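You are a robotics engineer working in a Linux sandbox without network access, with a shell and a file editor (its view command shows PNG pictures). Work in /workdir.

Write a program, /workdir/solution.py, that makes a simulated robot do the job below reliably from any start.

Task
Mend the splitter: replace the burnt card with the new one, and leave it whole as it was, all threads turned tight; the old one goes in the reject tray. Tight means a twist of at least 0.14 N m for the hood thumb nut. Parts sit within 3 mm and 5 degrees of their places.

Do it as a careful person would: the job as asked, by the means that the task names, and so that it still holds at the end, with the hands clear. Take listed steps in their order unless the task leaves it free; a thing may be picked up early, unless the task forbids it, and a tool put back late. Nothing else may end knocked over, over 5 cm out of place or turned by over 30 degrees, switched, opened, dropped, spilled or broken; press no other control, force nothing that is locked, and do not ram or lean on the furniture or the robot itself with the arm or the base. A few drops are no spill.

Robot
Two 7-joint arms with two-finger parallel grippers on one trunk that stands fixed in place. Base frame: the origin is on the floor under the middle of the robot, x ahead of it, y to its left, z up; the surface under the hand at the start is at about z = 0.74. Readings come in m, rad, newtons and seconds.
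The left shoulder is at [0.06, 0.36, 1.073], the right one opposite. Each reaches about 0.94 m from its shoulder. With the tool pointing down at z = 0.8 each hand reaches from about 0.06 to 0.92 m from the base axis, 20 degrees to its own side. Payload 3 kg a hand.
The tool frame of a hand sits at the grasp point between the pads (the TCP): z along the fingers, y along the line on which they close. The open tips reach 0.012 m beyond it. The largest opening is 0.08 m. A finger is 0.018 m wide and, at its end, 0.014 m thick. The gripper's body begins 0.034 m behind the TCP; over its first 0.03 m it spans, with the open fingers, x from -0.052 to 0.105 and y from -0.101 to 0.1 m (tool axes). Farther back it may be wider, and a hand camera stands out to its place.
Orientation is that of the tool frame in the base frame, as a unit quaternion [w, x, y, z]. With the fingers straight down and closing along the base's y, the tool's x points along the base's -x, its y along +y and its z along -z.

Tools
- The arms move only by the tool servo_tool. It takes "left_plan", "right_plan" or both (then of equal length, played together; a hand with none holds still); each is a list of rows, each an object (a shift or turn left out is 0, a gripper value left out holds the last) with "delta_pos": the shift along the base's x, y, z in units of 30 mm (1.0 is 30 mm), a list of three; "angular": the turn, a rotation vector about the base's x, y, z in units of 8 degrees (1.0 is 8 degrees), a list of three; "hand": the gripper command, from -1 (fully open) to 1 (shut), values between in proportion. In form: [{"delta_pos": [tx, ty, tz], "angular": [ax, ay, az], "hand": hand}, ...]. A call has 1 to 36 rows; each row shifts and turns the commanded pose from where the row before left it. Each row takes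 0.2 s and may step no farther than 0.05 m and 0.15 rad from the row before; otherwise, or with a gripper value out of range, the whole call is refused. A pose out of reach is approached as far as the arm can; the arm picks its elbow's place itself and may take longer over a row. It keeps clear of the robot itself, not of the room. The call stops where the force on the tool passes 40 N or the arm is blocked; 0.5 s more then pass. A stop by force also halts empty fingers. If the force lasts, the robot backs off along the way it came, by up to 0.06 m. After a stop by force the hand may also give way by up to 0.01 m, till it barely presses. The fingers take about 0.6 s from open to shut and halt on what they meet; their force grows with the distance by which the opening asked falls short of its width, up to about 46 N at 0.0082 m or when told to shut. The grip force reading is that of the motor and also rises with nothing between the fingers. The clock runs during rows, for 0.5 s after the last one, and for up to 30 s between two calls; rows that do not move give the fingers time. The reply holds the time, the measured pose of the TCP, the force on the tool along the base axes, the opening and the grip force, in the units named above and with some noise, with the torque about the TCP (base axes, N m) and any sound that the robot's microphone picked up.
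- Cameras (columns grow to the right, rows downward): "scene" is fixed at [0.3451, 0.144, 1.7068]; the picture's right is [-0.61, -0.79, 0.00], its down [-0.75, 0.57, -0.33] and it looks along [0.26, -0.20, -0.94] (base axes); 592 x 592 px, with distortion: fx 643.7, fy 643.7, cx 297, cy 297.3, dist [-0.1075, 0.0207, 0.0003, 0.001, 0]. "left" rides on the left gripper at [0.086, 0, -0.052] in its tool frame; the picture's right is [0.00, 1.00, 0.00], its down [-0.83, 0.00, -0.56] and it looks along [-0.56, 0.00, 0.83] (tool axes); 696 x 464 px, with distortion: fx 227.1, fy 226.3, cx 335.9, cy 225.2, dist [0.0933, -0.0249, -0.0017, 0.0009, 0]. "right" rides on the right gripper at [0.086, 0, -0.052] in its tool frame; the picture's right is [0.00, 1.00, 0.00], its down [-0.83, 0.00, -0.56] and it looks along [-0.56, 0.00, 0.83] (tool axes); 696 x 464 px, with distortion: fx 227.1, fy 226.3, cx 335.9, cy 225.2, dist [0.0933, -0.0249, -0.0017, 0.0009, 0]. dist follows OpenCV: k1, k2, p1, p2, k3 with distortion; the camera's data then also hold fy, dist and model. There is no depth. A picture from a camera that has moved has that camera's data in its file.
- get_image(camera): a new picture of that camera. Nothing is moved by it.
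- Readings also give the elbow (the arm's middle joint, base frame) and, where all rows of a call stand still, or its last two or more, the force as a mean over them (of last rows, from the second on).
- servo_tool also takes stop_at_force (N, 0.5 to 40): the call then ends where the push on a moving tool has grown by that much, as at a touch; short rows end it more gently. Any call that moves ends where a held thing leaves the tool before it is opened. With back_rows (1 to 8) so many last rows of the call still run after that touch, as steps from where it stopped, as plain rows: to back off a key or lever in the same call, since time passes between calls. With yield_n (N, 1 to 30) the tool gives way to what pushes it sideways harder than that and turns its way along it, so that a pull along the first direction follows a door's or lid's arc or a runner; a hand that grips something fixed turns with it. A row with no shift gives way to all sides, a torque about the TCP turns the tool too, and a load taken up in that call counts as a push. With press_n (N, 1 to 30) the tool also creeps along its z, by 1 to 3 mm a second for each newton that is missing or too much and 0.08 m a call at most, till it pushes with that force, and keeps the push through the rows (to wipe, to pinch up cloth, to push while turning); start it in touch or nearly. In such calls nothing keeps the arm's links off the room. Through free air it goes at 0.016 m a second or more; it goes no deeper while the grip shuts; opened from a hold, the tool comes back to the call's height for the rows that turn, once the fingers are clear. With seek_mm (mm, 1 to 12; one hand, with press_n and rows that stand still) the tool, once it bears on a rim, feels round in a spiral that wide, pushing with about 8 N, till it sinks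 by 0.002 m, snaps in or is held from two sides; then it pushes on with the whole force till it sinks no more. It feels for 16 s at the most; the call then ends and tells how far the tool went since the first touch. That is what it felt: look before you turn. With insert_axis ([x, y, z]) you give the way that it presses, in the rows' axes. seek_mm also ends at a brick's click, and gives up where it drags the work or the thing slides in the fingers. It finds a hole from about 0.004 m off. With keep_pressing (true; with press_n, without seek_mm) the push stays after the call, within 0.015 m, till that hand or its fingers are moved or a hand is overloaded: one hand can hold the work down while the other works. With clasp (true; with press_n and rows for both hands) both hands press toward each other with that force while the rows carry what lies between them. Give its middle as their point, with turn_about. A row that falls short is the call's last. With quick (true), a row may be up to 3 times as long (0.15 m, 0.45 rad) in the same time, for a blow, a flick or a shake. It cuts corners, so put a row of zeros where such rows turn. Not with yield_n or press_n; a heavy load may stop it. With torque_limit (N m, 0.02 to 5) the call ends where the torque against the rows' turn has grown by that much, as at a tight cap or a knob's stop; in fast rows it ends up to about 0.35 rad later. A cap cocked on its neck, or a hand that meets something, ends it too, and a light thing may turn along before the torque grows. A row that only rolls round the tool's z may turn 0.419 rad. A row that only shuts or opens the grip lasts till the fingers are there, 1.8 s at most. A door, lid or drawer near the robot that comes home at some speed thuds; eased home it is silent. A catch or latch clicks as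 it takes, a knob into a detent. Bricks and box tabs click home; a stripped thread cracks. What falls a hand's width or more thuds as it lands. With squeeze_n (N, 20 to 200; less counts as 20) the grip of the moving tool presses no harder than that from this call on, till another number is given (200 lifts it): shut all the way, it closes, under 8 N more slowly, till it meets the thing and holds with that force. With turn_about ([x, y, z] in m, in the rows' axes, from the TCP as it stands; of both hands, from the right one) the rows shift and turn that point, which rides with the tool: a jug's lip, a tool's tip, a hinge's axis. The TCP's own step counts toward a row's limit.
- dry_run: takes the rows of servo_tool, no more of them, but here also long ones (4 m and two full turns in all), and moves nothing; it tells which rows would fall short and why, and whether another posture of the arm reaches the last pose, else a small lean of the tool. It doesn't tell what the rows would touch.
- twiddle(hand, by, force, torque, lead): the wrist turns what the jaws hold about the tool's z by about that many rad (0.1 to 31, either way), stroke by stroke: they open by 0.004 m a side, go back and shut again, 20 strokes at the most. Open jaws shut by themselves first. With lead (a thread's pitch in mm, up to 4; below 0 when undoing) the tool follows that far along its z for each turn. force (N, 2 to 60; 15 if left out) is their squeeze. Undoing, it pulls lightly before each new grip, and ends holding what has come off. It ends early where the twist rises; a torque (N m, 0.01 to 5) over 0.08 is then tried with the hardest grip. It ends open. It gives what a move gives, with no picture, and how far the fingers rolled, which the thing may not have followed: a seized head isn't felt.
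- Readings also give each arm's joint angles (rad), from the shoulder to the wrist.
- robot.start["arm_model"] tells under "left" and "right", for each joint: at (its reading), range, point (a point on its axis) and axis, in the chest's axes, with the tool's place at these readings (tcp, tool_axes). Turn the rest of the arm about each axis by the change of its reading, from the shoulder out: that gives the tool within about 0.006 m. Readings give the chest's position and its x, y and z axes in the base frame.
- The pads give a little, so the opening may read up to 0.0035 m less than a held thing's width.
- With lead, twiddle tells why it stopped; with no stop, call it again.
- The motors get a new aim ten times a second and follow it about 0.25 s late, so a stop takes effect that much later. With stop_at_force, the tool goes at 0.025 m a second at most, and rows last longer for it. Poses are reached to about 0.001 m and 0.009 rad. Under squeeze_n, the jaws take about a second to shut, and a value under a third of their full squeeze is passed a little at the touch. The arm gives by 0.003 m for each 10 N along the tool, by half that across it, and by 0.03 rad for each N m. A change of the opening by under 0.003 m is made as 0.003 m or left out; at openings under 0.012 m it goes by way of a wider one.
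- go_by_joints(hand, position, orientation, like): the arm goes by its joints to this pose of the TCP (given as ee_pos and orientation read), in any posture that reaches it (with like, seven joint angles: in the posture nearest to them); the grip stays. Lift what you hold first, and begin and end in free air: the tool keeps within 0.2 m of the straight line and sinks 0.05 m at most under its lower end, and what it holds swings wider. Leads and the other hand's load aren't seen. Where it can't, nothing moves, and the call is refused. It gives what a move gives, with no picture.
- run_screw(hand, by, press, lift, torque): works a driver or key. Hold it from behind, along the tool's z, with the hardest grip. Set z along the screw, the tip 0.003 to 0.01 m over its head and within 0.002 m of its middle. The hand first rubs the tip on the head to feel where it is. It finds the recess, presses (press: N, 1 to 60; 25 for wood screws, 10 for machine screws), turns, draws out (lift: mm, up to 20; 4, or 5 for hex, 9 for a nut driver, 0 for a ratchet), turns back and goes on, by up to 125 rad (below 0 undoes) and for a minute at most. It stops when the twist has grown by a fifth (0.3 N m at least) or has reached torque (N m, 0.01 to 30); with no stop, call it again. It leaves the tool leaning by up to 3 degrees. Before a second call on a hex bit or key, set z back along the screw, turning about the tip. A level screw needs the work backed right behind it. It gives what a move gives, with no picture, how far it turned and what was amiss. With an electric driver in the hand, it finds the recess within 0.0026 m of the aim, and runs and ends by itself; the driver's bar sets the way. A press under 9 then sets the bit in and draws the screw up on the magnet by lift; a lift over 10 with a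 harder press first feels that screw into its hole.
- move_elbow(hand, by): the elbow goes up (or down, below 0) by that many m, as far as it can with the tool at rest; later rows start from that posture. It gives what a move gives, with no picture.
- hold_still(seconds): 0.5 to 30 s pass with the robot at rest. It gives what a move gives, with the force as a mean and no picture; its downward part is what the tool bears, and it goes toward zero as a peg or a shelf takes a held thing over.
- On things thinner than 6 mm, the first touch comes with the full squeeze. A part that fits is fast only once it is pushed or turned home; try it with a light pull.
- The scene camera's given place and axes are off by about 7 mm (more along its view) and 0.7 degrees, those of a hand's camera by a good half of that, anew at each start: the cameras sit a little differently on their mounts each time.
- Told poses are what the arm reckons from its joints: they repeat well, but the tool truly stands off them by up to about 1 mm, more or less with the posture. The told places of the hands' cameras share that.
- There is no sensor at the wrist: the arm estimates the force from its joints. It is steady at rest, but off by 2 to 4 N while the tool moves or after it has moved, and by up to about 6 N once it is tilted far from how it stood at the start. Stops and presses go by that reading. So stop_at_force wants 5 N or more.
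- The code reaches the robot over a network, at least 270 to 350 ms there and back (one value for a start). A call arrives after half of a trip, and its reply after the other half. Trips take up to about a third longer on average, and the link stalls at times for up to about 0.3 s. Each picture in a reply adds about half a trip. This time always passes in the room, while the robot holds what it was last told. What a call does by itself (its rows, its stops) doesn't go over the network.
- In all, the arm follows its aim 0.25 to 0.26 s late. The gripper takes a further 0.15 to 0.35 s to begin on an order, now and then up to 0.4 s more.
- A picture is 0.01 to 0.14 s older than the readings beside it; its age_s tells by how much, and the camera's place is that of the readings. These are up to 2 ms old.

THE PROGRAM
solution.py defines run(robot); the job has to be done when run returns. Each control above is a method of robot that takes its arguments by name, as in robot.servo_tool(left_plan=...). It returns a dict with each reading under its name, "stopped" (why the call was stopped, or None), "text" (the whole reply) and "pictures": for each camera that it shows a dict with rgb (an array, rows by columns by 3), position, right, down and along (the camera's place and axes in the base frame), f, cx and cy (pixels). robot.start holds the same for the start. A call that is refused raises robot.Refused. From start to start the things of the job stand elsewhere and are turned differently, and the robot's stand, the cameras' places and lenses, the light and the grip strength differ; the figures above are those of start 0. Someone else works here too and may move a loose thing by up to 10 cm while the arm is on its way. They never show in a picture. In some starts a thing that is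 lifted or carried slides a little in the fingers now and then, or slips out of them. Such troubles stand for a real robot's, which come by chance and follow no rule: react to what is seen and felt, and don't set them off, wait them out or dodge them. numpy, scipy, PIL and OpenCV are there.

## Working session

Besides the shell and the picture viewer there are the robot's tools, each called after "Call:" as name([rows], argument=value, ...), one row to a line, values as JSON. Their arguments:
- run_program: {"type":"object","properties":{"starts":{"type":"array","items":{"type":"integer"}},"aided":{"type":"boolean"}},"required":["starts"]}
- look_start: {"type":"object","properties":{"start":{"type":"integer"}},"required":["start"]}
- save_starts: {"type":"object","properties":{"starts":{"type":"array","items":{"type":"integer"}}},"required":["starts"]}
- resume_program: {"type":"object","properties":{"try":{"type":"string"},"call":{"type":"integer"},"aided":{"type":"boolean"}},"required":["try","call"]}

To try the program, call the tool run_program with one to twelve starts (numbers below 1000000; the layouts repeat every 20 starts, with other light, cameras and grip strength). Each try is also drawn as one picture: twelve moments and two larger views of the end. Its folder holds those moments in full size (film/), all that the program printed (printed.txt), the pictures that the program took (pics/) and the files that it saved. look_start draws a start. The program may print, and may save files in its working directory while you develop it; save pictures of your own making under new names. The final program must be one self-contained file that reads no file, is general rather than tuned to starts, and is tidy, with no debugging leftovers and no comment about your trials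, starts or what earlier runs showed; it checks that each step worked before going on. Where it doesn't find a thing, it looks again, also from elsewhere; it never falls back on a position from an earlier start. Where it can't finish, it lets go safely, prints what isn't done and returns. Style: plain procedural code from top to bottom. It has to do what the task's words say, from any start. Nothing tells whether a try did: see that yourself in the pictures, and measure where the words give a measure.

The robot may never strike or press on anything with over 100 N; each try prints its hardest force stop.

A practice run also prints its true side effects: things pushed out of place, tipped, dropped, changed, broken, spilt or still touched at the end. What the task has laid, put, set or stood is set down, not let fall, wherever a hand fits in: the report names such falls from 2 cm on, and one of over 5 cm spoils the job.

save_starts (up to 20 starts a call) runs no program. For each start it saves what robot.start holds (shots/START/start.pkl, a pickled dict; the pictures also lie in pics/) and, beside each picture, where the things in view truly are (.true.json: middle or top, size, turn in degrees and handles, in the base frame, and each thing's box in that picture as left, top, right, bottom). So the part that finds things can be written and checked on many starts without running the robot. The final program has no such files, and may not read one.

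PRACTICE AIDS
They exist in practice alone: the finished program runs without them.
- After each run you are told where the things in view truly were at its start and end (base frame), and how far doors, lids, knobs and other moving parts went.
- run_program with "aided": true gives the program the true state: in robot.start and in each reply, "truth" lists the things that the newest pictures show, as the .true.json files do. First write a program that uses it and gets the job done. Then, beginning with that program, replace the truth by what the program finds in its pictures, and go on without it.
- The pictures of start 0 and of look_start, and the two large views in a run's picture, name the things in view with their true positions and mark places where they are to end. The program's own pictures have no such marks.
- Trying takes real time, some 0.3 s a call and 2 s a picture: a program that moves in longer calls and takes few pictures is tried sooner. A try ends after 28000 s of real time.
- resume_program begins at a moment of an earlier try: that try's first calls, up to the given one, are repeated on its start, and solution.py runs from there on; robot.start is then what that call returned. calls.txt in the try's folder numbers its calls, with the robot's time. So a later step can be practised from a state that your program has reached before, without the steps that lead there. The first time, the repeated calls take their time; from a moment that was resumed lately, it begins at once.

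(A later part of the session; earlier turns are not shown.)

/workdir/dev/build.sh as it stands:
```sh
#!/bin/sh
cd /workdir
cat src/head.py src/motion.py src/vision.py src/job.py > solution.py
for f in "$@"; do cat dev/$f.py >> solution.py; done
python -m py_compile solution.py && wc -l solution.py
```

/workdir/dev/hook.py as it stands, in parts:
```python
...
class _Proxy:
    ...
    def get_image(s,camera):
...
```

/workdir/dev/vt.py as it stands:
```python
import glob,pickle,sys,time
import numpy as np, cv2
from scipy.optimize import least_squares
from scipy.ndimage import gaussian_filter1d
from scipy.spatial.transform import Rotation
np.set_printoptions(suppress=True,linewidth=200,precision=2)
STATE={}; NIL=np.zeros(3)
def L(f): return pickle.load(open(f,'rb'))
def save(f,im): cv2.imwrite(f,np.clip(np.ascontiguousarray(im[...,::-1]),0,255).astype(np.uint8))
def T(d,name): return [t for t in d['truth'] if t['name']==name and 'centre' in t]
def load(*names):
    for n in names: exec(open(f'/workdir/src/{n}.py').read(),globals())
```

Call:
run_program(starts=[212,213,214,215,216,217,218,219,220,221,222,223], aided=false)

```text
start 212: the program ran to its end; ended at 1164 s after 609 calls; force stops 0; side effects: none; picture: runs/051_start212/film.png
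truly, at the start (base frame, m): card hood middle [0.715, 0.07, 0.821], turned -90.0 degrees; card middle [0.68, -0.093, 0.777], turned -90.0 degrees; hood thumb nut middle [0.715, 0.126, 0.852], turned -90.0 degrees; hood thumb nut middle [0.715, 0.014, 0.852], turned -90.0 degrees; reject tray top [0.755, -0.185, 0.755], turned -90.0 degrees; reject tray middle [0.755, -0.185, 0.762], turned -90.0 degrees; splitter chassis middle [0.713, 0.07, 0.802], turned -90.0 degrees; repair board middle [0.725, 0.07, 0.751], turned -90.0 degrees
truly, at the end (base frame, m): card hood middle [0.717, 0.069, 0.821], turned -90.0 degrees; hood thumb nut middle [0.717, 0.126, 0.852], turned 26.0 degrees; hood thumb nut middle [0.716, 0.014, 0.852], turned 112.0 degrees; burnt card middle [0.766, -0.186, 0.759], turned -179.0 degrees; reject tray top [0.756, -0.185, 0.755], turned -90.0 degrees; reject tray middle [0.756, -0.185, 0.762], turned -90.0 degrees
The splitter is mended.

start 213: the program ran to its end; ended at 882 s after 456 calls; force stops 0; side effects: none; picture: runs/051_start213/film.png
truly, at the start (base frame, m): card hood middle [0.615, 0.12, 0.821], turned -90.0 degrees; card middle [0.58, -0.043, 0.777], turned -90.0 degrees; hood thumb nut middle [0.615, 0.176, 0.852], turned -90.0 degrees; hood thumb nut middle [0.615, 0.064, 0.852], turned -90.0 degrees; reject tray top [0.575, -0.136, 0.755], turned 157.0 degrees; reject tray middle [0.575, -0.136, 0.762], turned 157.0 degrees; splitter chassis middle [0.613, 0.12, 0.802], turned -90.0 degrees; repair board middle [0.625, 0.12, 0.751], turned -90.0 degrees; splitter leaflet middle [0.867, 0.167, 0.873], turned -93.0 degrees
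truly, at the end (base frame, m): card hood middle [0.616, 0.121, 0.821], turned -89.0 degrees; hood thumb nut middle [0.616, 0.177, 0.852], turned -25.0 degrees; hood thumb nut middle [0.616, 0.065, 0.852], turned -4.0 degrees; burnt card middle [0.581, -0.135, 0.759], turned 180.0 degrees; reject tray top [0.575, -0.135, 0.755], turned 157.0 degrees; reject tray middle [0.575, -0.135, 0.762], turned 157.0 degrees; splitter chassis middle [0.614, 0.121, 0.802], turned -90.0 degrees; repair board middle [0.625, 0.121, 0.751], turned -90.0 degrees
The splitter is mended.

start 214: the program ran to its end; ended at 505 s after 273 calls; force stops 1, the hardest at 40 N; side effects: none; picture: runs/051_start214/film.png
truly, at the start (base frame, m): card hood middle [0.665, 0.07, 0.821], turned -90.0 degrees; card middle [0.63, -0.093, 0.777], turned -90.0 degrees; hood thumb nut middle [0.665, 0.126, 0.852], turned -90.0 degrees; hood thumb nut middle [0.665, 0.014, 0.852], turned -90.0 degrees; reject tray top [0.683, -0.168, 0.755], turned 16.0 degrees; reject tray middle [0.683, -0.168, 0.762], turned 16.0 degrees; splitter chassis middle [0.663, 0.07, 0.802], turned -90.0 degrees; repair board middle [0.675, 0.07, 0.751], turned -90.0 degrees
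truly, at the end (base frame, m): card hood middle [0.687, 0.305, 0.777], turned -90.0 degrees; card middle [0.663, 0.098, 0.819], turned -91.0 degrees; card middle [0.631, -0.092, 0.777], turned -90.0 degrees; card middle [0.663, 0.036, 0.818], turned -91.0 degrees; hood thumb nut middle [0.616, 0.235, 0.756], turned 100.0 degrees; hood thumb nut middle [0.617, 0.285, 0.756], turned 104.0 degrees; burnt card middle [0.663, 0.066, 0.819], turned -91.0 degrees; reject tray top [0.684, -0.168, 0.755], turned 16.0 degrees; reject tray middle [0.684, -0.168, 0.762], turned 16.0 degrees
Stopped: the card does not come out of its slot. Not done: put the burnt card in the reject tray; seat the new card; refit the hood; tighten the nuts.

start 215: the program ran to its end; ended at 896 s after 471 calls; force stops 0; side effects: none; picture: runs/051_start215/film.png
truly, at the start (base frame, m): card hood middle [0.615, 0.12, 0.821], turned -90.0 degrees; card middle [0.58, -0.043, 0.777], turned -90.0 degrees; hood thumb nut middle [0.615, 0.176, 0.852], turned -90.0 degrees; hood thumb nut middle [0.615, 0.064, 0.852], turned -90.0 degrees; reject tray top [0.538, -0.127, 0.755], turned 81.0 degrees; reject tray middle [0.538, -0.127, 0.762], turned 81.0 degrees; splitter chassis middle [0.613, 0.12, 0.802], turned -90.0 degrees; repair board middle [0.625, 0.12, 0.751], turned -90.0 degrees
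truly, at the end (base frame, m): card hood middle [0.614, 0.121, 0.821], turned -90.0 degrees; hood thumb nut middle [0.614, 0.177, 0.852], turned -26.0 degrees; hood thumb nut middle [0.614, 0.065, 0.852], turned -15.0 degrees; burnt card middle [0.543, -0.126, 0.759], turned 178.0 degrees; reject tray top [0.538, -0.127, 0.755], turned 81.0 degrees; reject tray middle [0.538, -0.127, 0.762], turned 81.0 degrees; splitter chassis middle [0.612, 0.121, 0.802], turned -90.0 degrees; repair board middle [0.625, 0.12, 0.751], turned -90.0 degrees
The splitter is mended.

start 216: the program ran to its end; ended at 895 s after 457 calls; force stops 0; side effects: none; picture: runs/051_start216/film.png
truly, at the start (base frame, m): card hood middle [0.615, 0.12, 0.821], turned -90.0 degrees; card middle [0.58, -0.043, 0.777], turned -90.0 degrees; hood thumb nut middle [0.615, 0.176, 0.852], turned -90.0 degrees; hood thumb nut middle [0.615, 0.064, 0.852], turned -90.0 degrees; reject tray top [0.655, -0.135, 0.755], turned -90.0 degrees; reject tray middle [0.655, -0.135, 0.762], turned -90.0 degrees; splitter chassis middle [0.613, 0.12, 0.802], turned -90.0 degrees; repair board middle [0.625, 0.12, 0.751], turned -90.0 degrees; splitter leaflet middle [0.868, 0.199, 0.873], turned -90.0 degrees
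truly, at the end (base frame, m): card hood middle [0.615, 0.118, 0.821], turned -91.0 degrees; hood thumb nut middle [0.615, 0.175, 0.852], turned -26.0 degrees; hood thumb nut middle [0.615, 0.063, 0.852], turned -11.0 degrees; burnt card middle [0.662, -0.135, 0.759], turned -179.0 degrees; reject tray top [0.655, -0.136, 0.755], turned -90.0 degrees; reject tray middle [0.655, -0.136, 0.762], turned -90.0 degrees; splitter chassis middle [0.613, 0.119, 0.802], turned -90.0 degrees; repair board middle [0.625, 0.119, 0.751], turned -90.0 degrees
The splitter is mended.

start 217: the program ran to its end; ended at 974 s after 501 calls; force stops 0; side effects: none; picture: runs/051_start217/film.png
truly, at the start (base frame, m): card hood middle [0.665, 0.07, 0.821], turned -90.0 degrees; card middle [0.63, -0.093, 0.777], turned -90.0 degrees; hood thumb nut middle [0.665, 0.126, 0.852], turned -90.0 degrees; hood thumb nut middle [0.665, 0.014, 0.852], turned -90.0 degrees; reject tray top [0.598, -0.163, 0.755], turned 179.0 degrees; reject tray middle [0.598, -0.163, 0.762], turned 179.0 degrees; splitter chassis middle [0.663, 0.07, 0.802], turned -90.0 degrees; repair board middle [0.675, 0.07, 0.751], turned -90.0 degrees
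truly, at the end (base frame, m): card hood middle [0.665, 0.07, 0.821], turned -90.0 degrees; hood thumb nut middle [0.664, 0.126, 0.852], turned 76.0 degrees; hood thumb nut middle [0.664, 0.014, 0.852], turned -9.0 degrees; burnt card middle [0.603, -0.162, 0.759], turned -179.0 degrees; reject tray top [0.598, -0.163, 0.755], turned 179.0 degrees; reject tray middle [0.598, -0.163, 0.762], turned 179.0 degrees
The splitter is mended.

start 218: the program ran to its end; ended at 920 s after 456 calls; force stops 0; side effects: none; picture: runs/051_start218/film.png
truly, at the start (base frame, m): card hood middle [0.615, 0.12, 0.821], turned -90.0 degrees; card middle [0.58, -0.043, 0.777], turned -90.0 degrees; hood thumb nut middle [0.615, 0.176, 0.852], turned -90.0 degrees; hood thumb nut middle [0.615, 0.064, 0.852], turned -90.0 degrees; reject tray top [0.655, -0.135, 0.755], turned -90.0 degrees; splitter chassis middle [0.613, 0.12, 0.802], turned -90.0 degrees; reject tray middle [0.655, -0.135, 0.762], turned -90.0 degrees; repair board middle [0.625, 0.12, 0.751], turned -90.0 degrees; splitter leaflet middle [0.857, 0.042, 0.873], turned -90.0 degrees
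truly, at the end (base frame, m): card hood middle [0.615, 0.121, 0.821], turned -90.0 degrees; hood thumb nut middle [0.614, 0.177, 0.852], turned -13.0 degrees; hood thumb nut middle [0.614, 0.065, 0.852], turned -10.0 degrees; burnt card middle [0.659, -0.136, 0.759], turned -179.0 degrees; reject tray top [0.655, -0.135, 0.755], turned -90.0 degrees; reject tray middle [0.655, -0.135, 0.762], turned -90.0 degrees; splitter chassis middle [0.612, 0.121, 0.802], turned -90.0 degrees; repair board middle [0.625, 0.12, 0.751], turned -90.0 degrees
The splitter is mended.

start 219: the program ran to its end; ended at 722 s after 388 calls; force stops 0; side effects: none; picture: runs/051_start219/film.png
truly, at the start (base frame, m): card hood middle [0.615, 0.12, 0.821], turned -90.0 degrees; card middle [0.58, -0.043, 0.777], turned -90.0 degrees; hood thumb nut middle [0.615, 0.176, 0.852], turned -90.0 degrees; hood thumb nut middle [0.615, 0.064, 0.852], turned -90.0 degrees; reject tray top [0.553, -0.129, 0.755], turned 111.0 degrees; splitter chassis middle [0.613, 0.12, 0.802], turned -90.0 degrees; reject tray middle [0.553, -0.129, 0.762], turned 111.0 degrees; splitter leaflet middle [0.852, 0.196, 0.873], turned -88.0 degrees; repair board middle [0.625, 0.12, 0.751], turned -90.0 degrees
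truly, at the end (base frame, m): card hood middle [0.616, 0.12, 0.821], turned -90.0 degrees; hood thumb nut middle [0.617, 0.232, 0.756], turned 106.0 degrees; hood thumb nut middle [0.564, 0.337, 0.756], turned 113.0 degrees; burnt card middle [0.559, -0.129, 0.759], turned -176.0 degrees; reject tray top [0.554, -0.128, 0.755], turned 111.0 degrees; reject tray middle [0.554, -0.128, 0.762], turned 111.0 degrees; splitter chassis middle [0.613, 0.12, 0.802], turned -90.0 degrees; repair board middle [0.625, 0.121, 0.751], turned -90.0 degrees
Stopped: a nut cannot be picked up. Not done: tighten the nuts.

start 220: the program ran to its end; ended at 898 s after 457 calls; force stops 0; side effects: none; picture: runs/051_start220/film.png
truly, at the start (base frame, m): card hood middle [0.615, 0.07, 0.821], turned -90.0 degrees; card middle [0.58, -0.093, 0.777], turned -90.0 degrees; hood thumb nut middle [0.615, 0.126, 0.852], turned -90.0 degrees; hood thumb nut middle [0.615, 0.014, 0.852], turned -90.0 degrees; reject tray top [0.655, -0.185, 0.755], turned -90.0 degrees; splitter chassis middle [0.613, 0.07, 0.802], turned -90.0 degrees; repair board middle [0.625, 0.07, 0.751], turned -90.0 degrees; reject tray middle [0.655, -0.185, 0.762], turned -90.0 degrees; splitter leaflet middle [0.864, 0.023, 0.873], turned -86.0 degrees
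truly, at the end (base frame, m): card hood middle [0.617, 0.069, 0.821], turned -90.0 degrees; hood thumb nut middle [0.617, 0.125, 0.852], turned -25.0 degrees; hood thumb nut middle [0.617, 0.013, 0.852], turned -12.0 degrees; burnt card middle [0.662, -0.187, 0.759], turned -178.0 degrees; reject tray top [0.656, -0.186, 0.755], turned -90.0 degrees; reject tray middle [0.656, -0.186, 0.762], turned -90.0 degrees; splitter chassis middle [0.615, 0.069, 0.802], turned -90.0 degrees
The splitter is mended.

start 221: the program ran to its end; ended at 903 s after 457 calls; force stops 0; side effects: none; picture: runs/051_start221/film.png
truly, at the start (base frame, m): card hood middle [0.665, 0.12, 0.821], turned -90.0 degrees; card middle [0.63, -0.043, 0.777], turned -90.0 degrees; hood thumb nut middle [0.665, 0.176, 0.852], turned -90.0 degrees; hood thumb nut middle [0.665, 0.064, 0.852], turned -90.0 degrees; reject tray top [0.627, -0.141, 0.755], turned -129.0 degrees; reject tray middle [0.627, -0.141, 0.762], turned -129.0 degrees; splitter chassis middle [0.663, 0.12, 0.802], turned -90.0 degrees; repair board middle [0.675, 0.12, 0.751], turned -90.0 degrees
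truly, at the end (base frame, m): card hood middle [0.663, 0.12, 0.821], turned -91.0 degrees; hood thumb nut middle [0.664, 0.176, 0.852], turned -6.0 degrees; hood thumb nut middle [0.663, 0.064, 0.852], turned -10.0 degrees; burnt card middle [0.632, -0.14, 0.759], turned -175.0 degrees; reject tray top [0.627, -0.141, 0.755], turned -129.0 degrees; reject tray middle [0.627, -0.141, 0.762], turned -129.0 degrees; splitter chassis middle [0.661, 0.12, 0.802], turned -91.0 degrees
The splitter is mended.

start 222: the program ran to its end; ended at 916 s after 457 calls; force stops 0; side effects: none; picture: runs/051_start222/film.png
truly, at the start (base frame, m): card hood middle [0.615, 0.12, 0.821], turned -90.0 degrees; card middle [0.58, -0.043, 0.777], turned -90.0 degrees; hood thumb nut middle [0.615, 0.176, 0.852], turned -90.0 degrees; hood thumb nut middle [0.615, 0.064, 0.852], turned -90.0 degrees; reject tray top [0.655, -0.135, 0.755], turned -90.0 degrees; reject tray middle [0.655, -0.135, 0.762], turned -90.0 degrees; splitter chassis middle [0.613, 0.12, 0.802], turned -90.0 degrees; repair board middle [0.625, 0.12, 0.751], turned -90.0 degrees; splitter leaflet middle [0.861, 0.068, 0.873], turned -93.0 degrees
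truly, at the end (base frame, m): card hood middle [0.615, 0.121, 0.821], turned -90.0 degrees; hood thumb nut middle [0.614, 0.177, 0.852], turned -14.0 degrees; hood thumb nut middle [0.614, 0.065, 0.852], turned -9.0 degrees; burnt card middle [0.661, -0.135, 0.759], turned -179.0 degrees; reject tray top [0.655, -0.134, 0.755], turned -90.0 degrees; reject tray middle [0.655, -0.134, 0.762], turned -90.0 degrees; splitter chassis middle [0.612, 0.121, 0.802], turned -90.0 degrees; repair board middle [0.625, 0.121, 0.751], turned -90.0 degrees
The splitter is mended.

start 223: the program ran to its end; ended at 864 s after 457 calls; force stops 0; side effects: none; picture: runs/051_start223/film.png
truly, at the start (base frame, m): card hood middle [0.615, 0.12, 0.821], turned -90.0 degrees; card middle [0.58, -0.043, 0.777], turned -90.0 degrees; hood thumb nut middle [0.615, 0.176, 0.852], turned -90.0 degrees; hood thumb nut middle [0.615, 0.064, 0.852], turned -90.0 degrees; reject tray top [0.655, -0.135, 0.755], turned -90.0 degrees; splitter chassis middle [0.613, 0.12, 0.802], turned -90.0 degrees; reject tray middle [0.655, -0.135, 0.762], turned -90.0 degrees; repair board middle [0.625, 0.12, 0.751], turned -90.0 degrees
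truly, at the end (base frame, m): card hood middle [0.613, 0.121, 0.821], turned -90.0 degrees; hood thumb nut middle [0.613, 0.177, 0.852], turned -13.0 degrees; hood thumb nut middle [0.613, 0.065, 0.852], turned -3.0 degrees; burnt card middle [0.661, -0.134, 0.759], turned -179.0 degrees; reject tray top [0.655, -0.134, 0.755], turned -90.0 degrees; reject tray middle [0.655, -0.134, 0.762], turned -90.0 degrees; splitter chassis middle [0.611, 0.121, 0.802], turned -90.0 degrees; repair board middle [0.625, 0.121, 0.751], turned -90.0 degrees
The splitter is mended.
```

```bash
cd /workdir; sed -n 205,275p runs/051_start214/calls.txt | cut -c1-260
```

```text
205 400.1 s get_image
206 404.0 s servo_tool
207 405.2 s servo_tool
208 405.5 s get_image
209 408.9 s servo_tool
210 410.1 s move_elbow
211 412.4 s servo_tool
212 413.6 s move_elbow
213 415.2 s servo_tool
214 416.3 s move_elbow
215 417.9 s servo_tool
216 419.9 s servo_tool
217 420.2 s get_image
218 421.8 s servo_tool
219 423.1 s servo_tool
220 424.5 s servo_tool
221 425.9 s servo_tool
222 427.1 s servo_tool
223 428.4 s servo_tool
224 430.2 s servo_tool
225 432.6 s servo_tool
226 434.1 s servo_tool
227 436.7 s servo_tool
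228 438.3 s servo_tool
229 439.7 s servo_tool
230 440.9 s servo_tool
231 441.2 s get_image
232 442.9 s servo_tool
233 444.1 s servo_tool
234 445.5 s servo_tool
235 446.9 s servo_tool
236 448.3 s servo_tool
237 449.7 s servo_tool
238 451.5 s servo_tool
239 453.4 s servo_tool
240 454.9 s servo_tool
241 457.2 s servo_tool
242 458.7 s servo_tool
243 460.2 s servo_tool
244 461.4 s servo_tool
245 461.7 s get_image
246 463.3 s servo_tool
247 464.7 s servo_tool
248 466.1 s servo_tool
249 467.7 s servo_tool
250 468.9 s servo_tool
251 470.1 s servo_tool
252 472.0 s servo_tool
253 474.0 s servo_tool
254 475.4 s servo_tool
255 477.2 s servo_tool
256 478.8 s servo_tool
257 480.2 s servo_tool
258 481.5 s servo_tool
259 481.8 s get_image
260 483.4 s servo_tool
261 485.4 s servo_tool
262 486.8 s servo_tool
263 488.2 s servo_tool
264 489.7 s servo_tool
265 491.1 s servo_tool
266 492.9 s servo_tool
267 494.9 s servo_tool
268 496.1 s servo_tool
269 498.1 s servo_tool
270 499.1 s servo_tool
271 500.5 s servo_tool
272 502.4 s servo_tool
273 505.0 s go_by_joints
```

View /workdir/runs/051_start214/film.png

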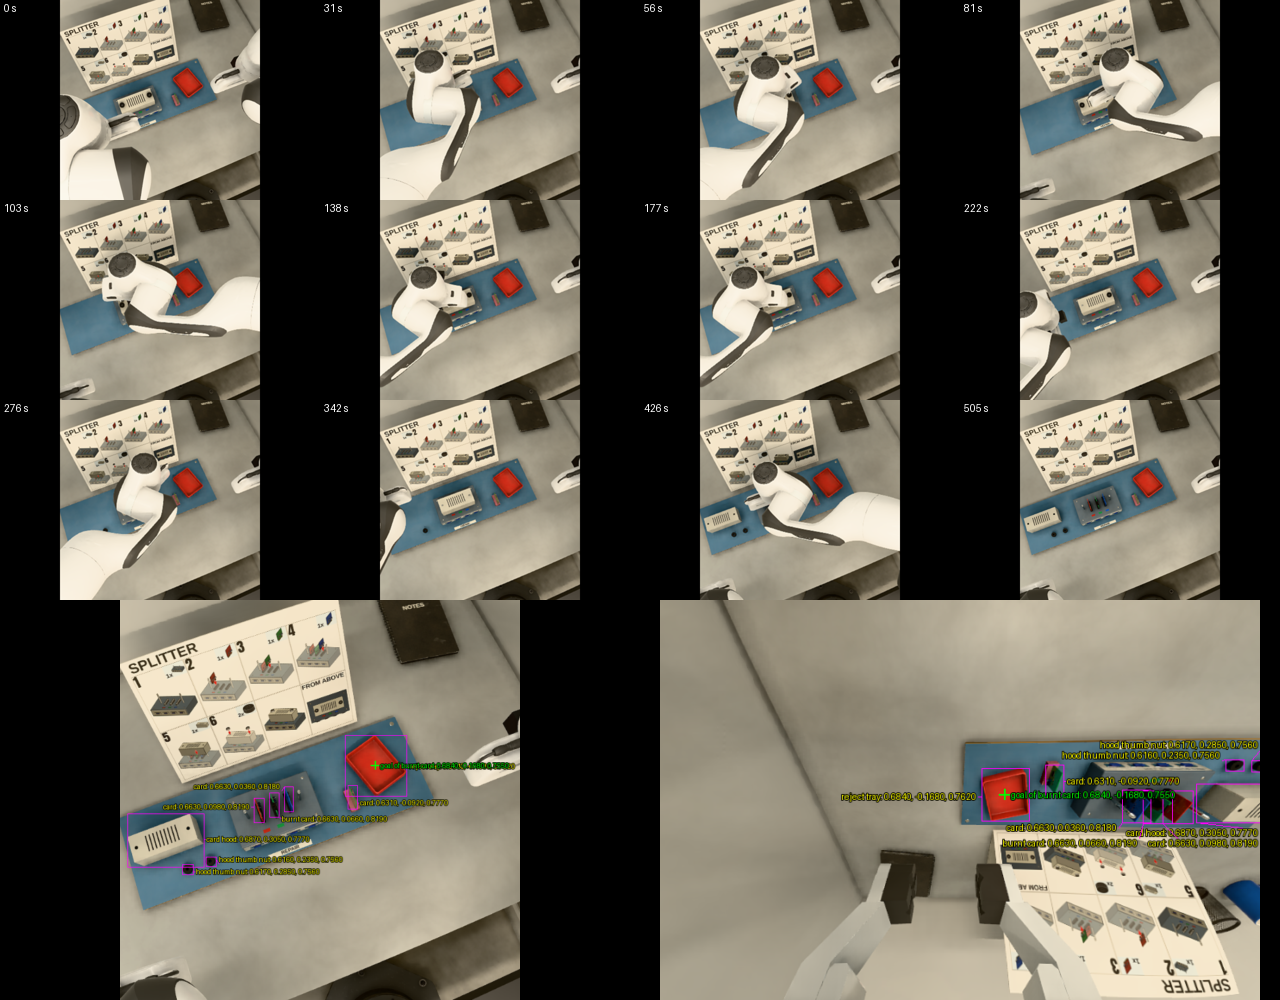

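```bash
cd /workdir && dev/build.sh hook
```

```text
1296 solution.py
```

Call:
run_program(starts=[214,219,212], aided=true)

```text
start 214: the program ran to its end; ended at 877 s after 454 calls; force stops 0; side effects: none; picture: runs/052_start214/film.png
truly, at the start (base frame, m): card hood middle [0.665, 0.07, 0.821], turned -90.0 degrees; card middle [0.63, -0.093, 0.777], turned -90.0 degrees; hood thumb nut middle [0.665, 0.126, 0.852], turned -90.0 degrees; hood thumb nut middle [0.665, 0.014, 0.852], turned -90.0 degrees; reject tray top [0.683, -0.168, 0.755], turned 16.0 degrees; reject tray middle [0.683, -0.168, 0.762], turned 16.0 degrees; splitter chassis middle [0.663, 0.07, 0.802], turned -90.0 degrees; repair board middle [0.675, 0.07, 0.751], turned -90.0 degrees
truly, at the end (base frame, m): card hood middle [0.666, 0.07, 0.821], turned -90.0 degrees; hood thumb nut middle [0.666, 0.126, 0.852], turned -12.0 degrees; hood thumb nut middle [0.666, 0.014, 0.852], turned -10.0 degrees; burnt card middle [0.689, -0.17, 0.759], turned -178.0 degrees; reject tray top [0.684, -0.168, 0.755], turned 16.0 degrees; reject tray middle [0.684, -0.168, 0.762], turned 16.0 degrees
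The splitter is mended.

start 219: the program ran to its end; ended at 884 s after 459 calls; force stops 1, the hardest at 40 N; side effects: none; picture: runs/052_start219/film.png
truly, at the start (base frame, m): card hood middle [0.615, 0.12, 0.821], turned -90.0 degrees; card middle [0.58, -0.043, 0.777], turned -90.0 degrees; hood thumb nut middle [0.615, 0.176, 0.852], turned -90.0 degrees; hood thumb nut middle [0.615, 0.064, 0.852], turned -90.0 degrees; reject tray top [0.553, -0.129, 0.755], turned 111.0 degrees; splitter chassis middle [0.613, 0.12, 0.802], turned -90.0 degrees; reject tray middle [0.553, -0.129, 0.762], turned 111.0 degrees; splitter leaflet middle [0.852, 0.196, 0.873], turned -88.0 degrees; repair board middle [0.625, 0.12, 0.751], turned -90.0 degrees
truly, at the end (base frame, m): card hood middle [0.615, 0.122, 0.821], turned -90.0 degrees; hood thumb nut middle [0.615, 0.177, 0.852], turned -19.0 degrees; hood thumb nut middle [0.614, 0.065, 0.852], turned -18.0 degrees; burnt card middle [0.558, -0.129, 0.759], turned -176.0 degrees; reject tray top [0.553, -0.128, 0.755], turned 111.0 degrees; reject tray middle [0.553, -0.128, 0.762], turned 111.0 degrees; splitter chassis middle [0.613, 0.121, 0.802], turned -91.0 degrees; repair board middle [0.625, 0.121, 0.751], turned -90.0 degrees
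The splitter is mended.

start 212: the program ran to its end; ended at 969 s after 498 calls; force stops 0; side effects: none; picture: runs/052_start212/film.png
truly, at the start (base frame, m): card hood middle [0.715, 0.07, 0.821], turned -90.0 degrees; card middle [0.68, -0.093, 0.777], turned -90.0 degrees; hood thumb nut middle [0.715, 0.126, 0.852], turned -90.0 degrees; hood thumb nut middle [0.715, 0.014, 0.852], turned -90.0 degrees; reject tray top [0.755, -0.185, 0.755], turned -90.0 degrees; reject tray middle [0.755, -0.185, 0.762], turned -90.0 degrees; splitter chassis middle [0.713, 0.07, 0.802], turned -90.0 degrees; repair board middle [0.725, 0.07, 0.751], turned -90.0 degrees
truly, at the end (base frame, m): card hood middle [0.717, 0.07, 0.821], turned -90.0 degrees; hood thumb nut middle [0.716, 0.125, 0.852], turned 88.0 degrees; hood thumb nut middle [0.716, 0.013, 0.852], turned -10.0 degrees; burnt card middle [0.761, -0.186, 0.759], turned -179.0 degrees; reject tray top [0.756, -0.185, 0.755], turned -90.0 degrees; reject tray middle [0.756, -0.185, 0.762], turned -90.0 degrees
The splitter is mended.
```

```bash
cd /workdir && ls runs/051_start214/pics | tail -14; ls runs/051_start214; cat dev/mkres.py; cat tmp/pre.py; ls runs/051_start219/pics | tail -22 | tr '\n' ' '; cat runs/051_start214/pics/$(ls runs/051_start214/pics | tail -2 | grep json)
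```

```text
226_left.json
226_left.png
243_left.json
243_left.png
247_left.json
247_left.png
256_right.json
256_right.png
271_right.json
271_right.png
286_right.json
286_right.png
301_right.json
301_right.png
calls.txt
film
film.png
pics
printed.txt
solution.py
"""mkres.py RUN STATECALL 'code' : build solution.py that restores STATE and runs code"""
import sys,pickle,base64,subprocess,glob
run,call,code=sys.argv[1],int(sys.argv[2]),sys.argv[3]
fs=[f for f in sorted(glob.glob(f'/workdir/runs/{run}/state_*.pkl')) if int(f[-8:-4])<=call]
st=pickle.load(open(fs[-1],'rb')); st.pop('shut',None); st.setdefault('posture',{'left':[0.089,-0.08,0.028,2.105,0.002,1.117,0.115],'right':[0.157,-0.379,0.127,2.381,0.052,1.138,0.255]})
subprocess.run(['/workdir/dev/build.sh','hook'])
body='\n'.join('        '+l for l in code.split('\n'))
open('/workdir/solution.py','a').write(f'''
import base64
def run(robot):
    robot=_Proxy(robot); robot.calls={call}
    STATE.update(pickle.loads(base64.b64decode({base64.b64encode(pickle.dumps(st))!r})))
    STATE.update(robot=robot,reading=robot.start); STATE['aim']={{h:tcp(h) for h in REST}}; STATE['held']={{h:None for h in REST}}
    try:
{body}
    except Stuck as e: log('STUCK',e)
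    log('END',robot.calls); robot.get_image('scene')
''')
print(fs[-1])
import sys; sys.path.insert(0,'/workdir/dev')
import vt
vt.load("head","motion","vision","job")
from vt import *
def P(f):
    d=L(f); STATE['level']=d['level']; STATE['chassis']=d['chassis']
    return d,balanced(mounted(d,d['mount']))
338_left.json 338_left.png 341_left.json 341_left.png 351_left.json 351_left.png 361_left.json 361_left.png 365_left.json 365_left.png 380_left.json 380_left.png 384_left.json 384_left.png 388_left.json 388_left.png 404_left.json 404_left.png 418_left.json 418_left.png 433_left.json 433_left.png {"position": [0.5831, 0.04, 0.9591], "right": [-0.3313, 0.9435, 0.0005], "down": [0.7807, 0.2738, 0.5618], "along": [0.5299, 0.1865, -0.8272], "f": 227.1, "cx": 335.9, "cy": 225.2, "fy": 226.3, "dist": [0.0933, -0.0249, -0.0017, 0.0009, 0], "model": "radial", "age_s": 0.02}
```

```bash
cd /workdir && python - <<'E'
from PIL import Image
fs=['247_left','256_right','271_right','286_right','301_right']
W=Image.new('RGB',(696*2,464*3))
for i,f in enumerate(fs):
    W.paste(Image.open(f'runs/051_start214/pics/{f}.png'),((i%2)*696,(i//2)*464))
W.save('tmp/a214.png')
E
```

```text
(no output)
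```

View /workdir/tmp/a214.png

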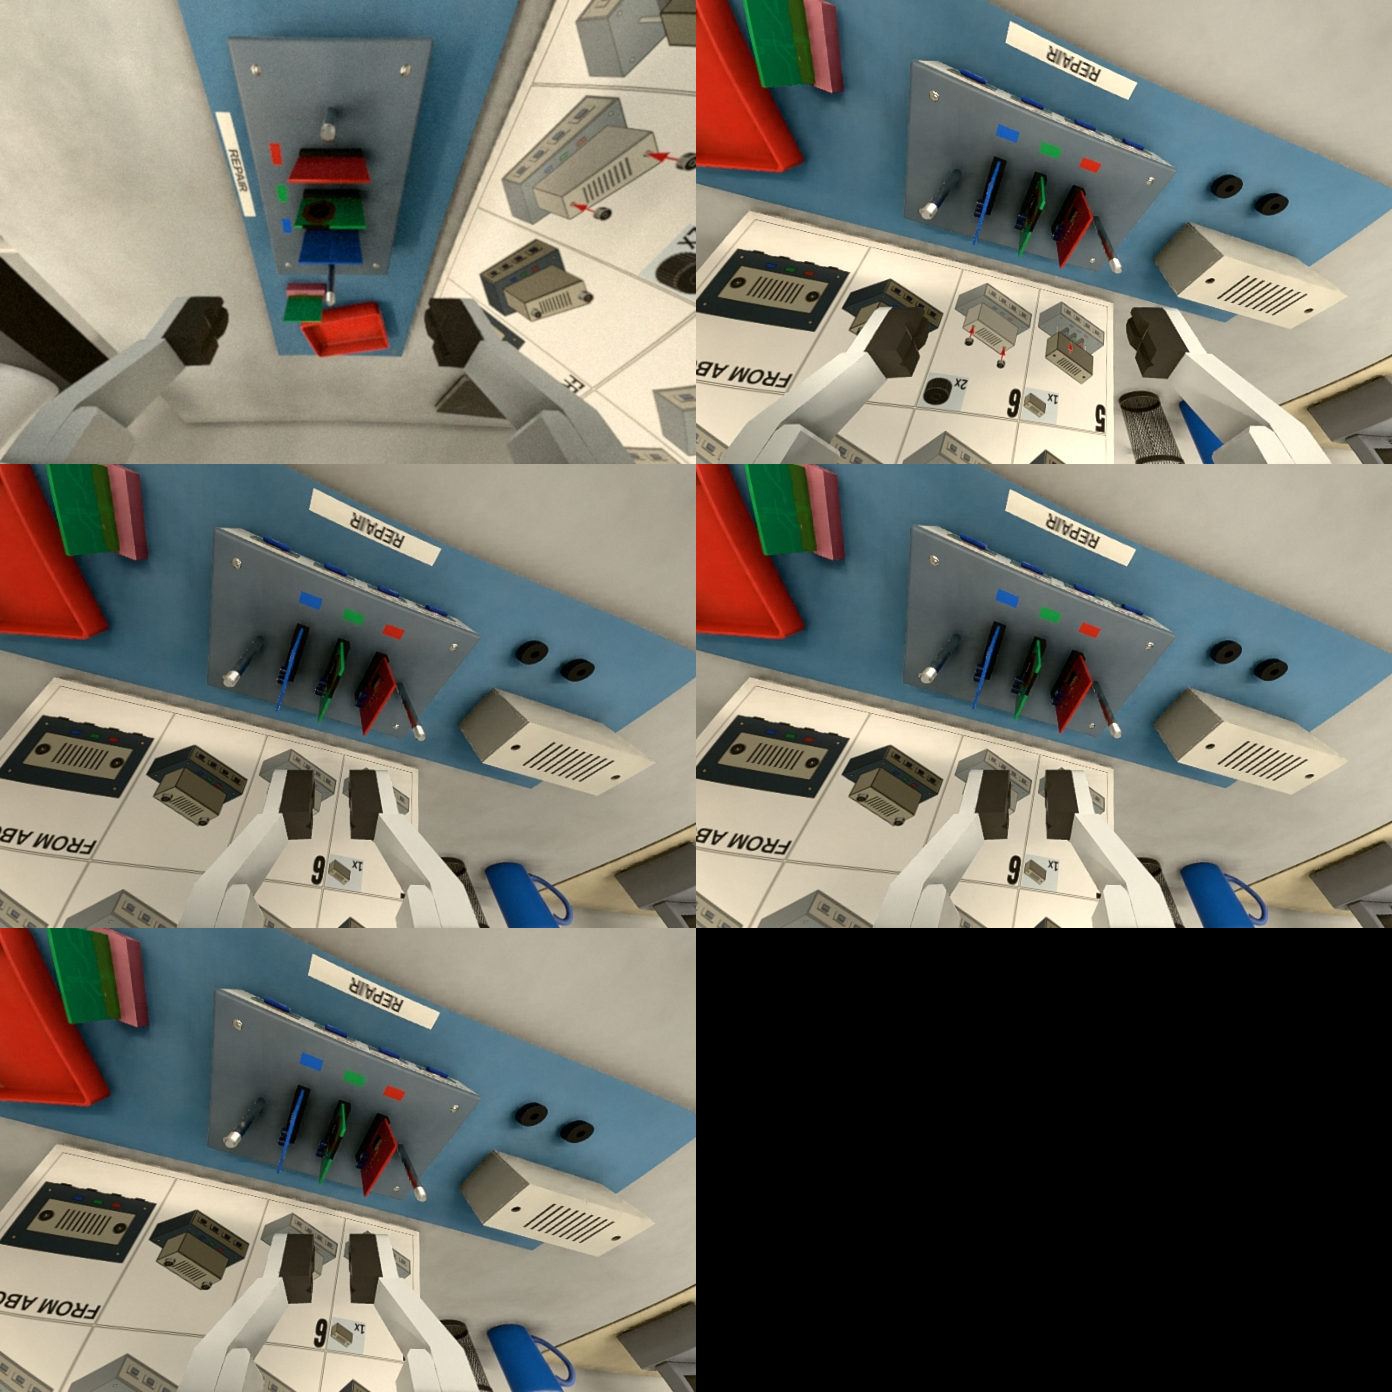

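```bash
cd /workdir && cat > solution.py <<'E'
import numpy as np
def run(robot):
    print("\n".join(l for l in robot.start["text"].splitlines() if not l.startswith(("left","chest"))))
    r=robot.get_image(camera="right")
    for t in r["truth"]:
        if "centre" in t and "card" in t["name"]: print(t["name"],t["centre"],t["yaw"],t["tilt"])
    from PIL import Image
    Image.fromarray(r["pictures"]["right"]["rgb"]).save("diag.png")
E
```

```text
(no output)
```

Call:
resume_program(try="051_start214", call=225, aided=true)

```text
start 214: the program ran to its end; ended at 433 s after 1 calls; force stops 1, the hardest at 40 N; side effects: vs burnt is still touched; picture: runs/053_start214/film.png
truly, at the start (base frame, m): card hood middle [0.665, 0.07, 0.821], turned -90.0 degrees; card middle [0.63, -0.093, 0.777], turned -90.0 degrees; hood thumb nut middle [0.665, 0.126, 0.852], turned -90.0 degrees; hood thumb nut middle [0.665, 0.014, 0.852], turned -90.0 degrees; reject tray top [0.683, -0.168, 0.755], turned 16.0 degrees; reject tray middle [0.683, -0.168, 0.762], turned 16.0 degrees; splitter chassis middle [0.663, 0.07, 0.802], turned -90.0 degrees; repair board middle [0.675, 0.07, 0.751], turned -90.0 degrees
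truly, at the end (base frame, m): card hood middle [0.687, 0.305, 0.777], turned -90.0 degrees; card middle [0.666, 0.097, 0.819], turned -90.0 degrees; card middle [0.631, -0.093, 0.777], turned -90.0 degrees; card middle [0.666, 0.037, 0.819], turned -90.0 degrees; hood thumb nut middle [0.616, 0.235, 0.756], turned 100.0 degrees; hood thumb nut middle [0.617, 0.285, 0.756], turned 104.0 degrees; burnt card middle [0.666, 0.065, 0.819], turned -90.0 degrees; reject tray top [0.684, -0.168, 0.755], turned 16.0 degrees; splitter chassis middle [0.664, 0.07, 0.802], turned -90.0 degrees; repair board middle [0.676, 0.07, 0.751], turned -90.0 degrees; splitter leaflet middle [0.901, 0.033, 0.873], turned -91.0 degrees; reject tray middle [0.684, -0.168, 0.762], turned 16.0 degrees
time: 432.6
right_ee_pos: [0.6663, 0.0675, 0.8389]
right_orientation: [-0.003, 0.002, 1.0, 0.0]
right_force: [-4.0, -4.5, -9.0]
right_moment: [-0.01, 0.28, 0.16]
right_grip_width: 0.0007
right_grasp_force: 47.0
right_joint angles: [0.492, 0.895, 0.168, 1.318, -0.155, 0.946, 0.693]
right_elbow: [0.3161, -0.2069, 1.2071]
right joints allow a turn about the tool's z of: [1.745, -4.712]
stops so far: 1, the hardest at 40 N
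stopped in row 7 (right hand): the force on the tool changed by as much as was asked; the commanded pose now lies on the row's line, as far along as the tool got
card hood [0.686, 0.305, 0.777] -90.0 0
card [0.666, 0.097, 0.819] -90.0 0
card [0.631, -0.093, 0.777] -90.0 0
card [0.666, 0.037, 0.819] -90.0 0
burnt card [0.666, 0.065, 0.819] -90.0 0
```

Call:
resume_program(try="051_start214", call=224, aided=true)

```text
start 214: the program ran to its end; ended at 431 s after 1 calls; force stops 1, the hardest at 40 N; side effects: vs burnt is still touched; picture: runs/054_start214/film.png
truly, at the start (base frame, m): card hood middle [0.665, 0.07, 0.821], turned -90.0 degrees; card middle [0.63, -0.093, 0.777], turned -90.0 degrees; hood thumb nut middle [0.665, 0.126, 0.852], turned -90.0 degrees; hood thumb nut middle [0.665, 0.014, 0.852], turned -90.0 degrees; reject tray top [0.683, -0.168, 0.755], turned 16.0 degrees; reject tray middle [0.683, -0.168, 0.762], turned 16.0 degrees; splitter chassis middle [0.663, 0.07, 0.802], turned -90.0 degrees; repair board middle [0.675, 0.07, 0.751], turned -90.0 degrees
truly, at the end (base frame, m): card hood middle [0.686, 0.305, 0.777], turned -90.0 degrees; card middle [0.666, 0.097, 0.821], turned -90.0 degrees; card middle [0.631, -0.093, 0.777], turned -90.0 degrees; card middle [0.665, 0.037, 0.822], turned -90.0 degrees; hood thumb nut middle [0.616, 0.235, 0.756], turned 100.0 degrees; hood thumb nut middle [0.617, 0.285, 0.756], turned 104.0 degrees; burnt card middle [0.666, 0.065, 0.821], turned -90.0 degrees; reject tray top [0.684, -0.168, 0.755], turned 16.0 degrees; splitter chassis middle [0.664, 0.07, 0.805], turned -90.0 degrees; repair board middle [0.676, 0.07, 0.751], turned -90.0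 degrees; splitter leaflet middle [0.901, 0.033, 0.873], turned -91.0 degrees; reject tray middle [0.684, -0.168, 0.762], turned 16.0 degrees
time: 430.2
right_ee_pos: [0.665, 0.0673, 0.8389]
right_orientation: [-0.004, 0.003, 1.0, -0.003]
right_force: [1.1, 0.4, -25.0]
right_moment: [-0.01, -0.01, 0.04]
right_grip_width: 0.0007
right_grasp_force: 47.0
right_joint angles: [0.496, 0.892, 0.166, 1.323, -0.159, 0.948, 0.698]
right_elbow: [0.3151, -0.2069, 1.2081]
right joints allow a turn about the tool's z of: [1.571, -4.712]
stops so far: 1, the hardest at 40 N
card hood [0.686, 0.305, 0.777] -90.0 0
card [0.666, 0.097, 0.821] -90.0 0
card [0.631, -0.093, 0.777] -90.0 0
card [0.665, 0.037, 0.822] -90.0 0
burnt card [0.665, 0.065, 0.821] -90.0 0
```

```bash
cd /workdir && for d in runs/050_start16[0-5] runs/052_start214; do grep -h -A8 "> pull_card" $d/log.txt | grep -v "seek\|pic\|pull_card green" | cut -c1-200 | head -4; done
```

```text
 426.9    = lower right -> True r p=[615.3  70.9 838.8]r[ 0.  -0.1 -0.3] F=[-2.8, 0.9, 2.4] Mz=0.04 w=0.014 g=0.0
 428.4    = grip right -> None r p=[615.3  70.3 838.5]r[ 0.  -0.1 -0.2] F=[-3.6, -1.4, 2.4] Mz=0.14 w=0.0007 g=48.3
 430.2    EV r p=[615.5  70.7 850.5]r[-0.1  0.  -0.2] F=[-1.4, 1.2, -0.2] Mz=0.03 w=0.0007 g=48.1 {} ['heard: pop']
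 430.2  < pull_card -> None r p=[615.5  70.7 850.5]r[-0.1  0.  -0.2] F=[-1.4, 1.2, -0.2] Mz=0.03 w=0.0007 g=48.1
 423.0    = lower right -> True r p=[665.4 120.7 837.4]r[-0.1  0.1 -0.5] F=[1.3, -0.7, 0.5] Mz=-0.06 w=0.0136 g=0.0
 424.4    = grip right -> None r p=[665.5 120.9 837.8]r[0.  0.1 0. ] F=[2.3, -0.2, 0.7] Mz=-0.08 w=0.0007 g=42.6
 426.2    EV r p=[665.8 121.4 850.4]r[-0.1  0.1  0.1] F=[1.2, -0.3, -0.8] Mz=-0.13 w=0.0007 g=43.1 {} ['heard: pop']
 426.2  < pull_card -> None r p=[665.8 121.4 850.4]r[-0.1  0.1  0.1] F=[1.2, -0.3, -0.8] Mz=-0.13 w=0.0007 g=43.1
 426.9    = lower right -> True r p=[614.2 120.1 838.1]r[0.  0.  0.2] F=[1.3, -0.3, -0.3] Mz=0.16 w=0.014 g=0.2
 428.1    = grip right -> None r p=[614.3 119.5 837.8]r[-0.1  0.   0.2] F=[1.1, -1.6, -0.4] Mz=0.15 w=0.0007 g=44.7
 430.0    EV r p=[614.2 119.9 849.9]r[0.  0.  0.2] F=[1.4, 0.0, -0.6] Mz=-0.03 w=0.0007 g=44.9 {} ['heard: pop']
 430.0  < pull_card -> None r p=[614.2 119.9 849.9]r[0.  0.  0.2] F=[1.4, 0.0, -0.6] Mz=-0.03 w=0.0007 g=44.9
 429.6    = lower right -> True r p=[615.3 121.1 837.6]r[ 0.1  0.  -0.2] F=[0.1, 0.1, 2.1] Mz=0.09 w=0.0138 g=0.2
 431.1    = grip right -> None r p=[615.3 120.9 837.5]r[ 0.1  0.  -0.2] F=[0.1, -0.4, 2.2] Mz=0.1 w=0.0008 g=43.3
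 432.9    EV r p=[615.6 121.4 849.7]r[ 0.1  0.  -0.2] F=[1.0, 0.3, 0.1] Mz=-0.16 w=0.0008 g=43.1 {} ['heard: pop']
 432.9  < pull_card -> None r p=[615.6 121.4 849.7]r[ 0.1  0.  -0.2] F=[1.0, 0.3, 0.1] Mz=-0.16 w=0.0008 g=43.1
 440.9    = lower right -> True r p=[613.9 120.7 837.5]r[ 0.1 -0.1 -0.3] F=[0.2, 0.2, 1.6] Mz=0.23 w=0.0144 g=0.0
 442.3    = grip right -> None r p=[614.2 120.1 838.4]r[ 0.  -0.1 -0.3] F=[-0.2, -1.5, 3.4] Mz=0.15 w=0.0007 g=44.8
 444.2    EV r p=[614.7 120.2 849.6]r[ 0.1 -0.1 -0.3] F=[1.7, -0.7, 1.2] Mz=-0.14 w=0.0007 g=45.0 {} ['heard: pop']
 444.2  < pull_card -> None r p=[614.7 120.2 849.6]r[ 0.1 -0.1 -0.3] F=[1.7, -0.7, 1.2] Mz=-0.14 w=0.0007 g=45.0
 429.4    = lower right -> True r p=[615.1  69.3 838.4]r[-0.2 -0.1  0.2] F=[-0.7, -2.0, 0.9] Mz=0.1 w=0.0135 g=0.0
 430.8    = grip right -> None r p=[615.4  69.3 838.3]r[0.  0.3 0.2] F=[0.1, -0.8, -0.1] Mz=0.01 w=0.0008 g=46.5
 432.7    EV r p=[615.3  69.1 849.9]r[0.  0.3 0.2] F=[0.5, -0.9, -1.0] Mz=0.06 w=0.0008 g=46.2 {} ['heard: pop']
 432.7  < pull_card -> None r p=[615.3  69.1 849.9]r[0.  0.3 0.2] F=[0.5, -0.9, -1.0] Mz=0.06 w=0.0008 g=46.2
 423.1    = lower right -> True r p=[665.1  69.8 839.2]r[ 0.   0.2 -0.1] F=[1.5, 1.2, 0.1] Mz=0.02 w=0.014 g=0.0
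 424.4    = grip right -> None r p=[665.4  70.  839.4]r[0.2 0.1 0.2] F=[3.0, 0.8, 0.7] Mz=-0.06 w=0.0007 g=47.0
 426.4    EV r p=[664.9  69.7 851.3]r[0.3 0.1 0.3] F=[0.8, 0.2, -0.3] Mz=0.01 w=0.0007 g=47.0 {} ['heard: pop']
 426.4  < pull_card -> None r p=[664.9  69.7 851.3]r[0.3 0.1 0.3] F=[0.8, 0.2, -0.3] Mz=0.01 w=0.0007 g=47.0
```

Call:
resume_program(try="051_start214", call=222, aided=true)

```text
start 214: the program ran to its end; ended at 428 s after 1 calls; force stops 0; side effects: none; picture: runs/055_start214/film.png
truly, at the start (base frame, m): card hood middle [0.665, 0.07, 0.821], turned -90.0 degrees; card middle [0.63, -0.093, 0.777], turned -90.0 degrees; hood thumb nut middle [0.665, 0.126, 0.852], turned -90.0 degrees; hood thumb nut middle [0.665, 0.014, 0.852], turned -90.0 degrees; reject tray top [0.683, -0.168, 0.755], turned 16.0 degrees; reject tray middle [0.683, -0.168, 0.762], turned 16.0 degrees; splitter chassis middle [0.663, 0.07, 0.802], turned -90.0 degrees; repair board middle [0.675, 0.07, 0.751], turned -90.0 degrees
truly, at the end (base frame, m): card hood middle [0.686, 0.305, 0.777], turned -90.0 degrees; card middle [0.666, 0.097, 0.819], turned -90.0 degrees; card middle [0.631, -0.093, 0.777], turned -90.0 degrees; card middle [0.666, 0.037, 0.819], turned -90.0 degrees; hood thumb nut middle [0.616, 0.235, 0.756], turned 100.0 degrees; hood thumb nut middle [0.617, 0.285, 0.756], turned 104.0 degrees; burnt card middle [0.666, 0.067, 0.819], turned -90.0 degrees; reject tray top [0.684, -0.168, 0.755], turned 16.0 degrees; splitter chassis middle [0.664, 0.07, 0.802], turned -90.0 degrees; repair board middle [0.676, 0.07, 0.751], turned -90.0 degrees; splitter leaflet middle [0.901, 0.033, 0.873],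 turned -91.0 degrees; reject tray middle [0.684, -0.168, 0.762], turned 16.0 degrees
time: 427.1
right_ee_pos: [0.6662, 0.0694, 0.8392]
right_orientation: [0.001, -0.001, 1.0, -0.001]
right_force: [0.6, 1.3, 1.0]
right_moment: [-0.13, 0.04, 0.09]
right_grip_width: 0.0143
right_grasp_force: 0.1
right_joint angles: [0.497, 0.895, 0.166, 1.319, -0.162, 0.939, 0.696]
right_elbow: [0.315, -0.206, 1.207]
right joints allow a turn about the tool's z of: [1.745, -4.712]
card hood [0.686, 0.305, 0.777] -90.0 0
card [0.666, 0.097, 0.819] -90.0 0
card [0.631, -0.093, 0.777] -90.0 0
card [0.666, 0.037, 0.819] -90.0 0
burnt card [0.666, 0.067, 0.819] -90.0 0
```

```bash
cd /workdir && paste <(head -26 runs/051_start214/calls.txt) <(head -26 runs/052_start214/calls.txt); head -14 runs/052_start214/log.txt | cut -c1-220; grep -h FULL runs/052_start219/log.txt | cut -c1-400
```

```text
1 0.9 s servo_tool	1 0.9 s servo_tool
2 2.9 s go_by_joints	2 2.9 s go_by_joints
3 4.9 s servo_tool	3 4.9 s servo_tool
4 6.1 s servo_tool	4 6.1 s servo_tool
5 6.5 s get_image	5 6.5 s get_image
6 17.5 s servo_tool	6 16.6 s servo_tool
7 18.7 s servo_tool	7 17.8 s servo_tool
8 19.1 s get_image	8 18.1 s get_image
9 20.4 s servo_tool	9 19.4 s servo_tool
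10 21.4 s servo_tool	10 20.6 s servo_tool
11 25.3 s servo_tool	11 24.2 s servo_tool
12 26.8 s servo_tool	12 25.7 s servo_tool
13 28.4 s servo_tool	13 27.3 s servo_tool
14 29.6 s servo_tool	14 28.5 s servo_tool
15 31.4 s servo_tool	15 29.7 s servo_tool
16 32.6 s servo_tool	16 31.0 s servo_tool
17 32.9 s get_image	17 31.3 s get_image
18 34.5 s servo_tool	18 32.9 s servo_tool
19 35.7 s servo_tool	19 33.9 s servo_tool
20 36.9 s servo_tool	20 35.1 s servo_tool
21 37.2 s get_image	21 35.5 s get_image
22 38.8 s servo_tool	22 37.1 s servo_tool
23 39.9 s servo_tool	23 38.1 s servo_tool
24 41.1 s servo_tool	24 39.3 s servo_tool
25 41.4 s get_image	25 39.7 s get_image
26 43.6 s servo_tool	26 42.0 s servo_tool
   2.9  gbj right [0.0643, -0.3551, 1.4001] []
   2.9  > survey left . [550.   0. 795.]r[0. 0. 0.] 0.3000 call 2
   6.1    pic 1 call 5 left [0.1691, 0.2879, 1.3719] hood[665, 70, 821]y-90t0 card[630, -93, 777]y-90t0 nut[665, 126, 852]y-90t0 nut[665, 14, 852]y-90t0 chassis[663, 70, 802]y-90t0 tray[683, -168, 762]y16t0 leaflet[901, 
   6.1    = fit_hood 0.3000 -> 1.00:[657.7  65.8 852.1]r[0.5 1.7 0.2] 
   6.1  < survey -> [657.6  66.2 800.1]r[ 0.   0.  -0.3] 
   6.1  > feel_level call 5
  17.8    pic 2 call 8 left [0.2698, 0.279, 1.309]
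  17.8    = fit_hood 0.0200 -> 1.00:[657.4  66.1 852.8]r[ 0.2  0.3 -0.3] 
  17.8    = seek left 0.0200 -> [657.2  66.4 800.8]r[-0.  -0.  -0.2] 
  25.7    = touch left 0.0350 -> True l p=[657.3  66.2 859.8]r[-0.1 -0.1 -0.1] F=[0.9, -0.3, 0.7] Mz=0.02 w=0.0203 g=0.0
  27.3  level 0.7958
  27.3  < feel_level -> None l p=[657.1  66.3 875.1]r[-0.1 -0.1 -0.1] F=[-0.1, 1.0, 0.9] Mz=-0.1 w=0.0203 g=0.0
  27.3  > calibrate left call 13
  31.0    pic 3 call 17 left [0.2701, 0.2852, 1.311]
 385.0    FULL ['stopped in row 4 (left hand): the force on the tool passed its limit at 40 N (the readings are from after the stop); the commanded pose is now the measured one']
```

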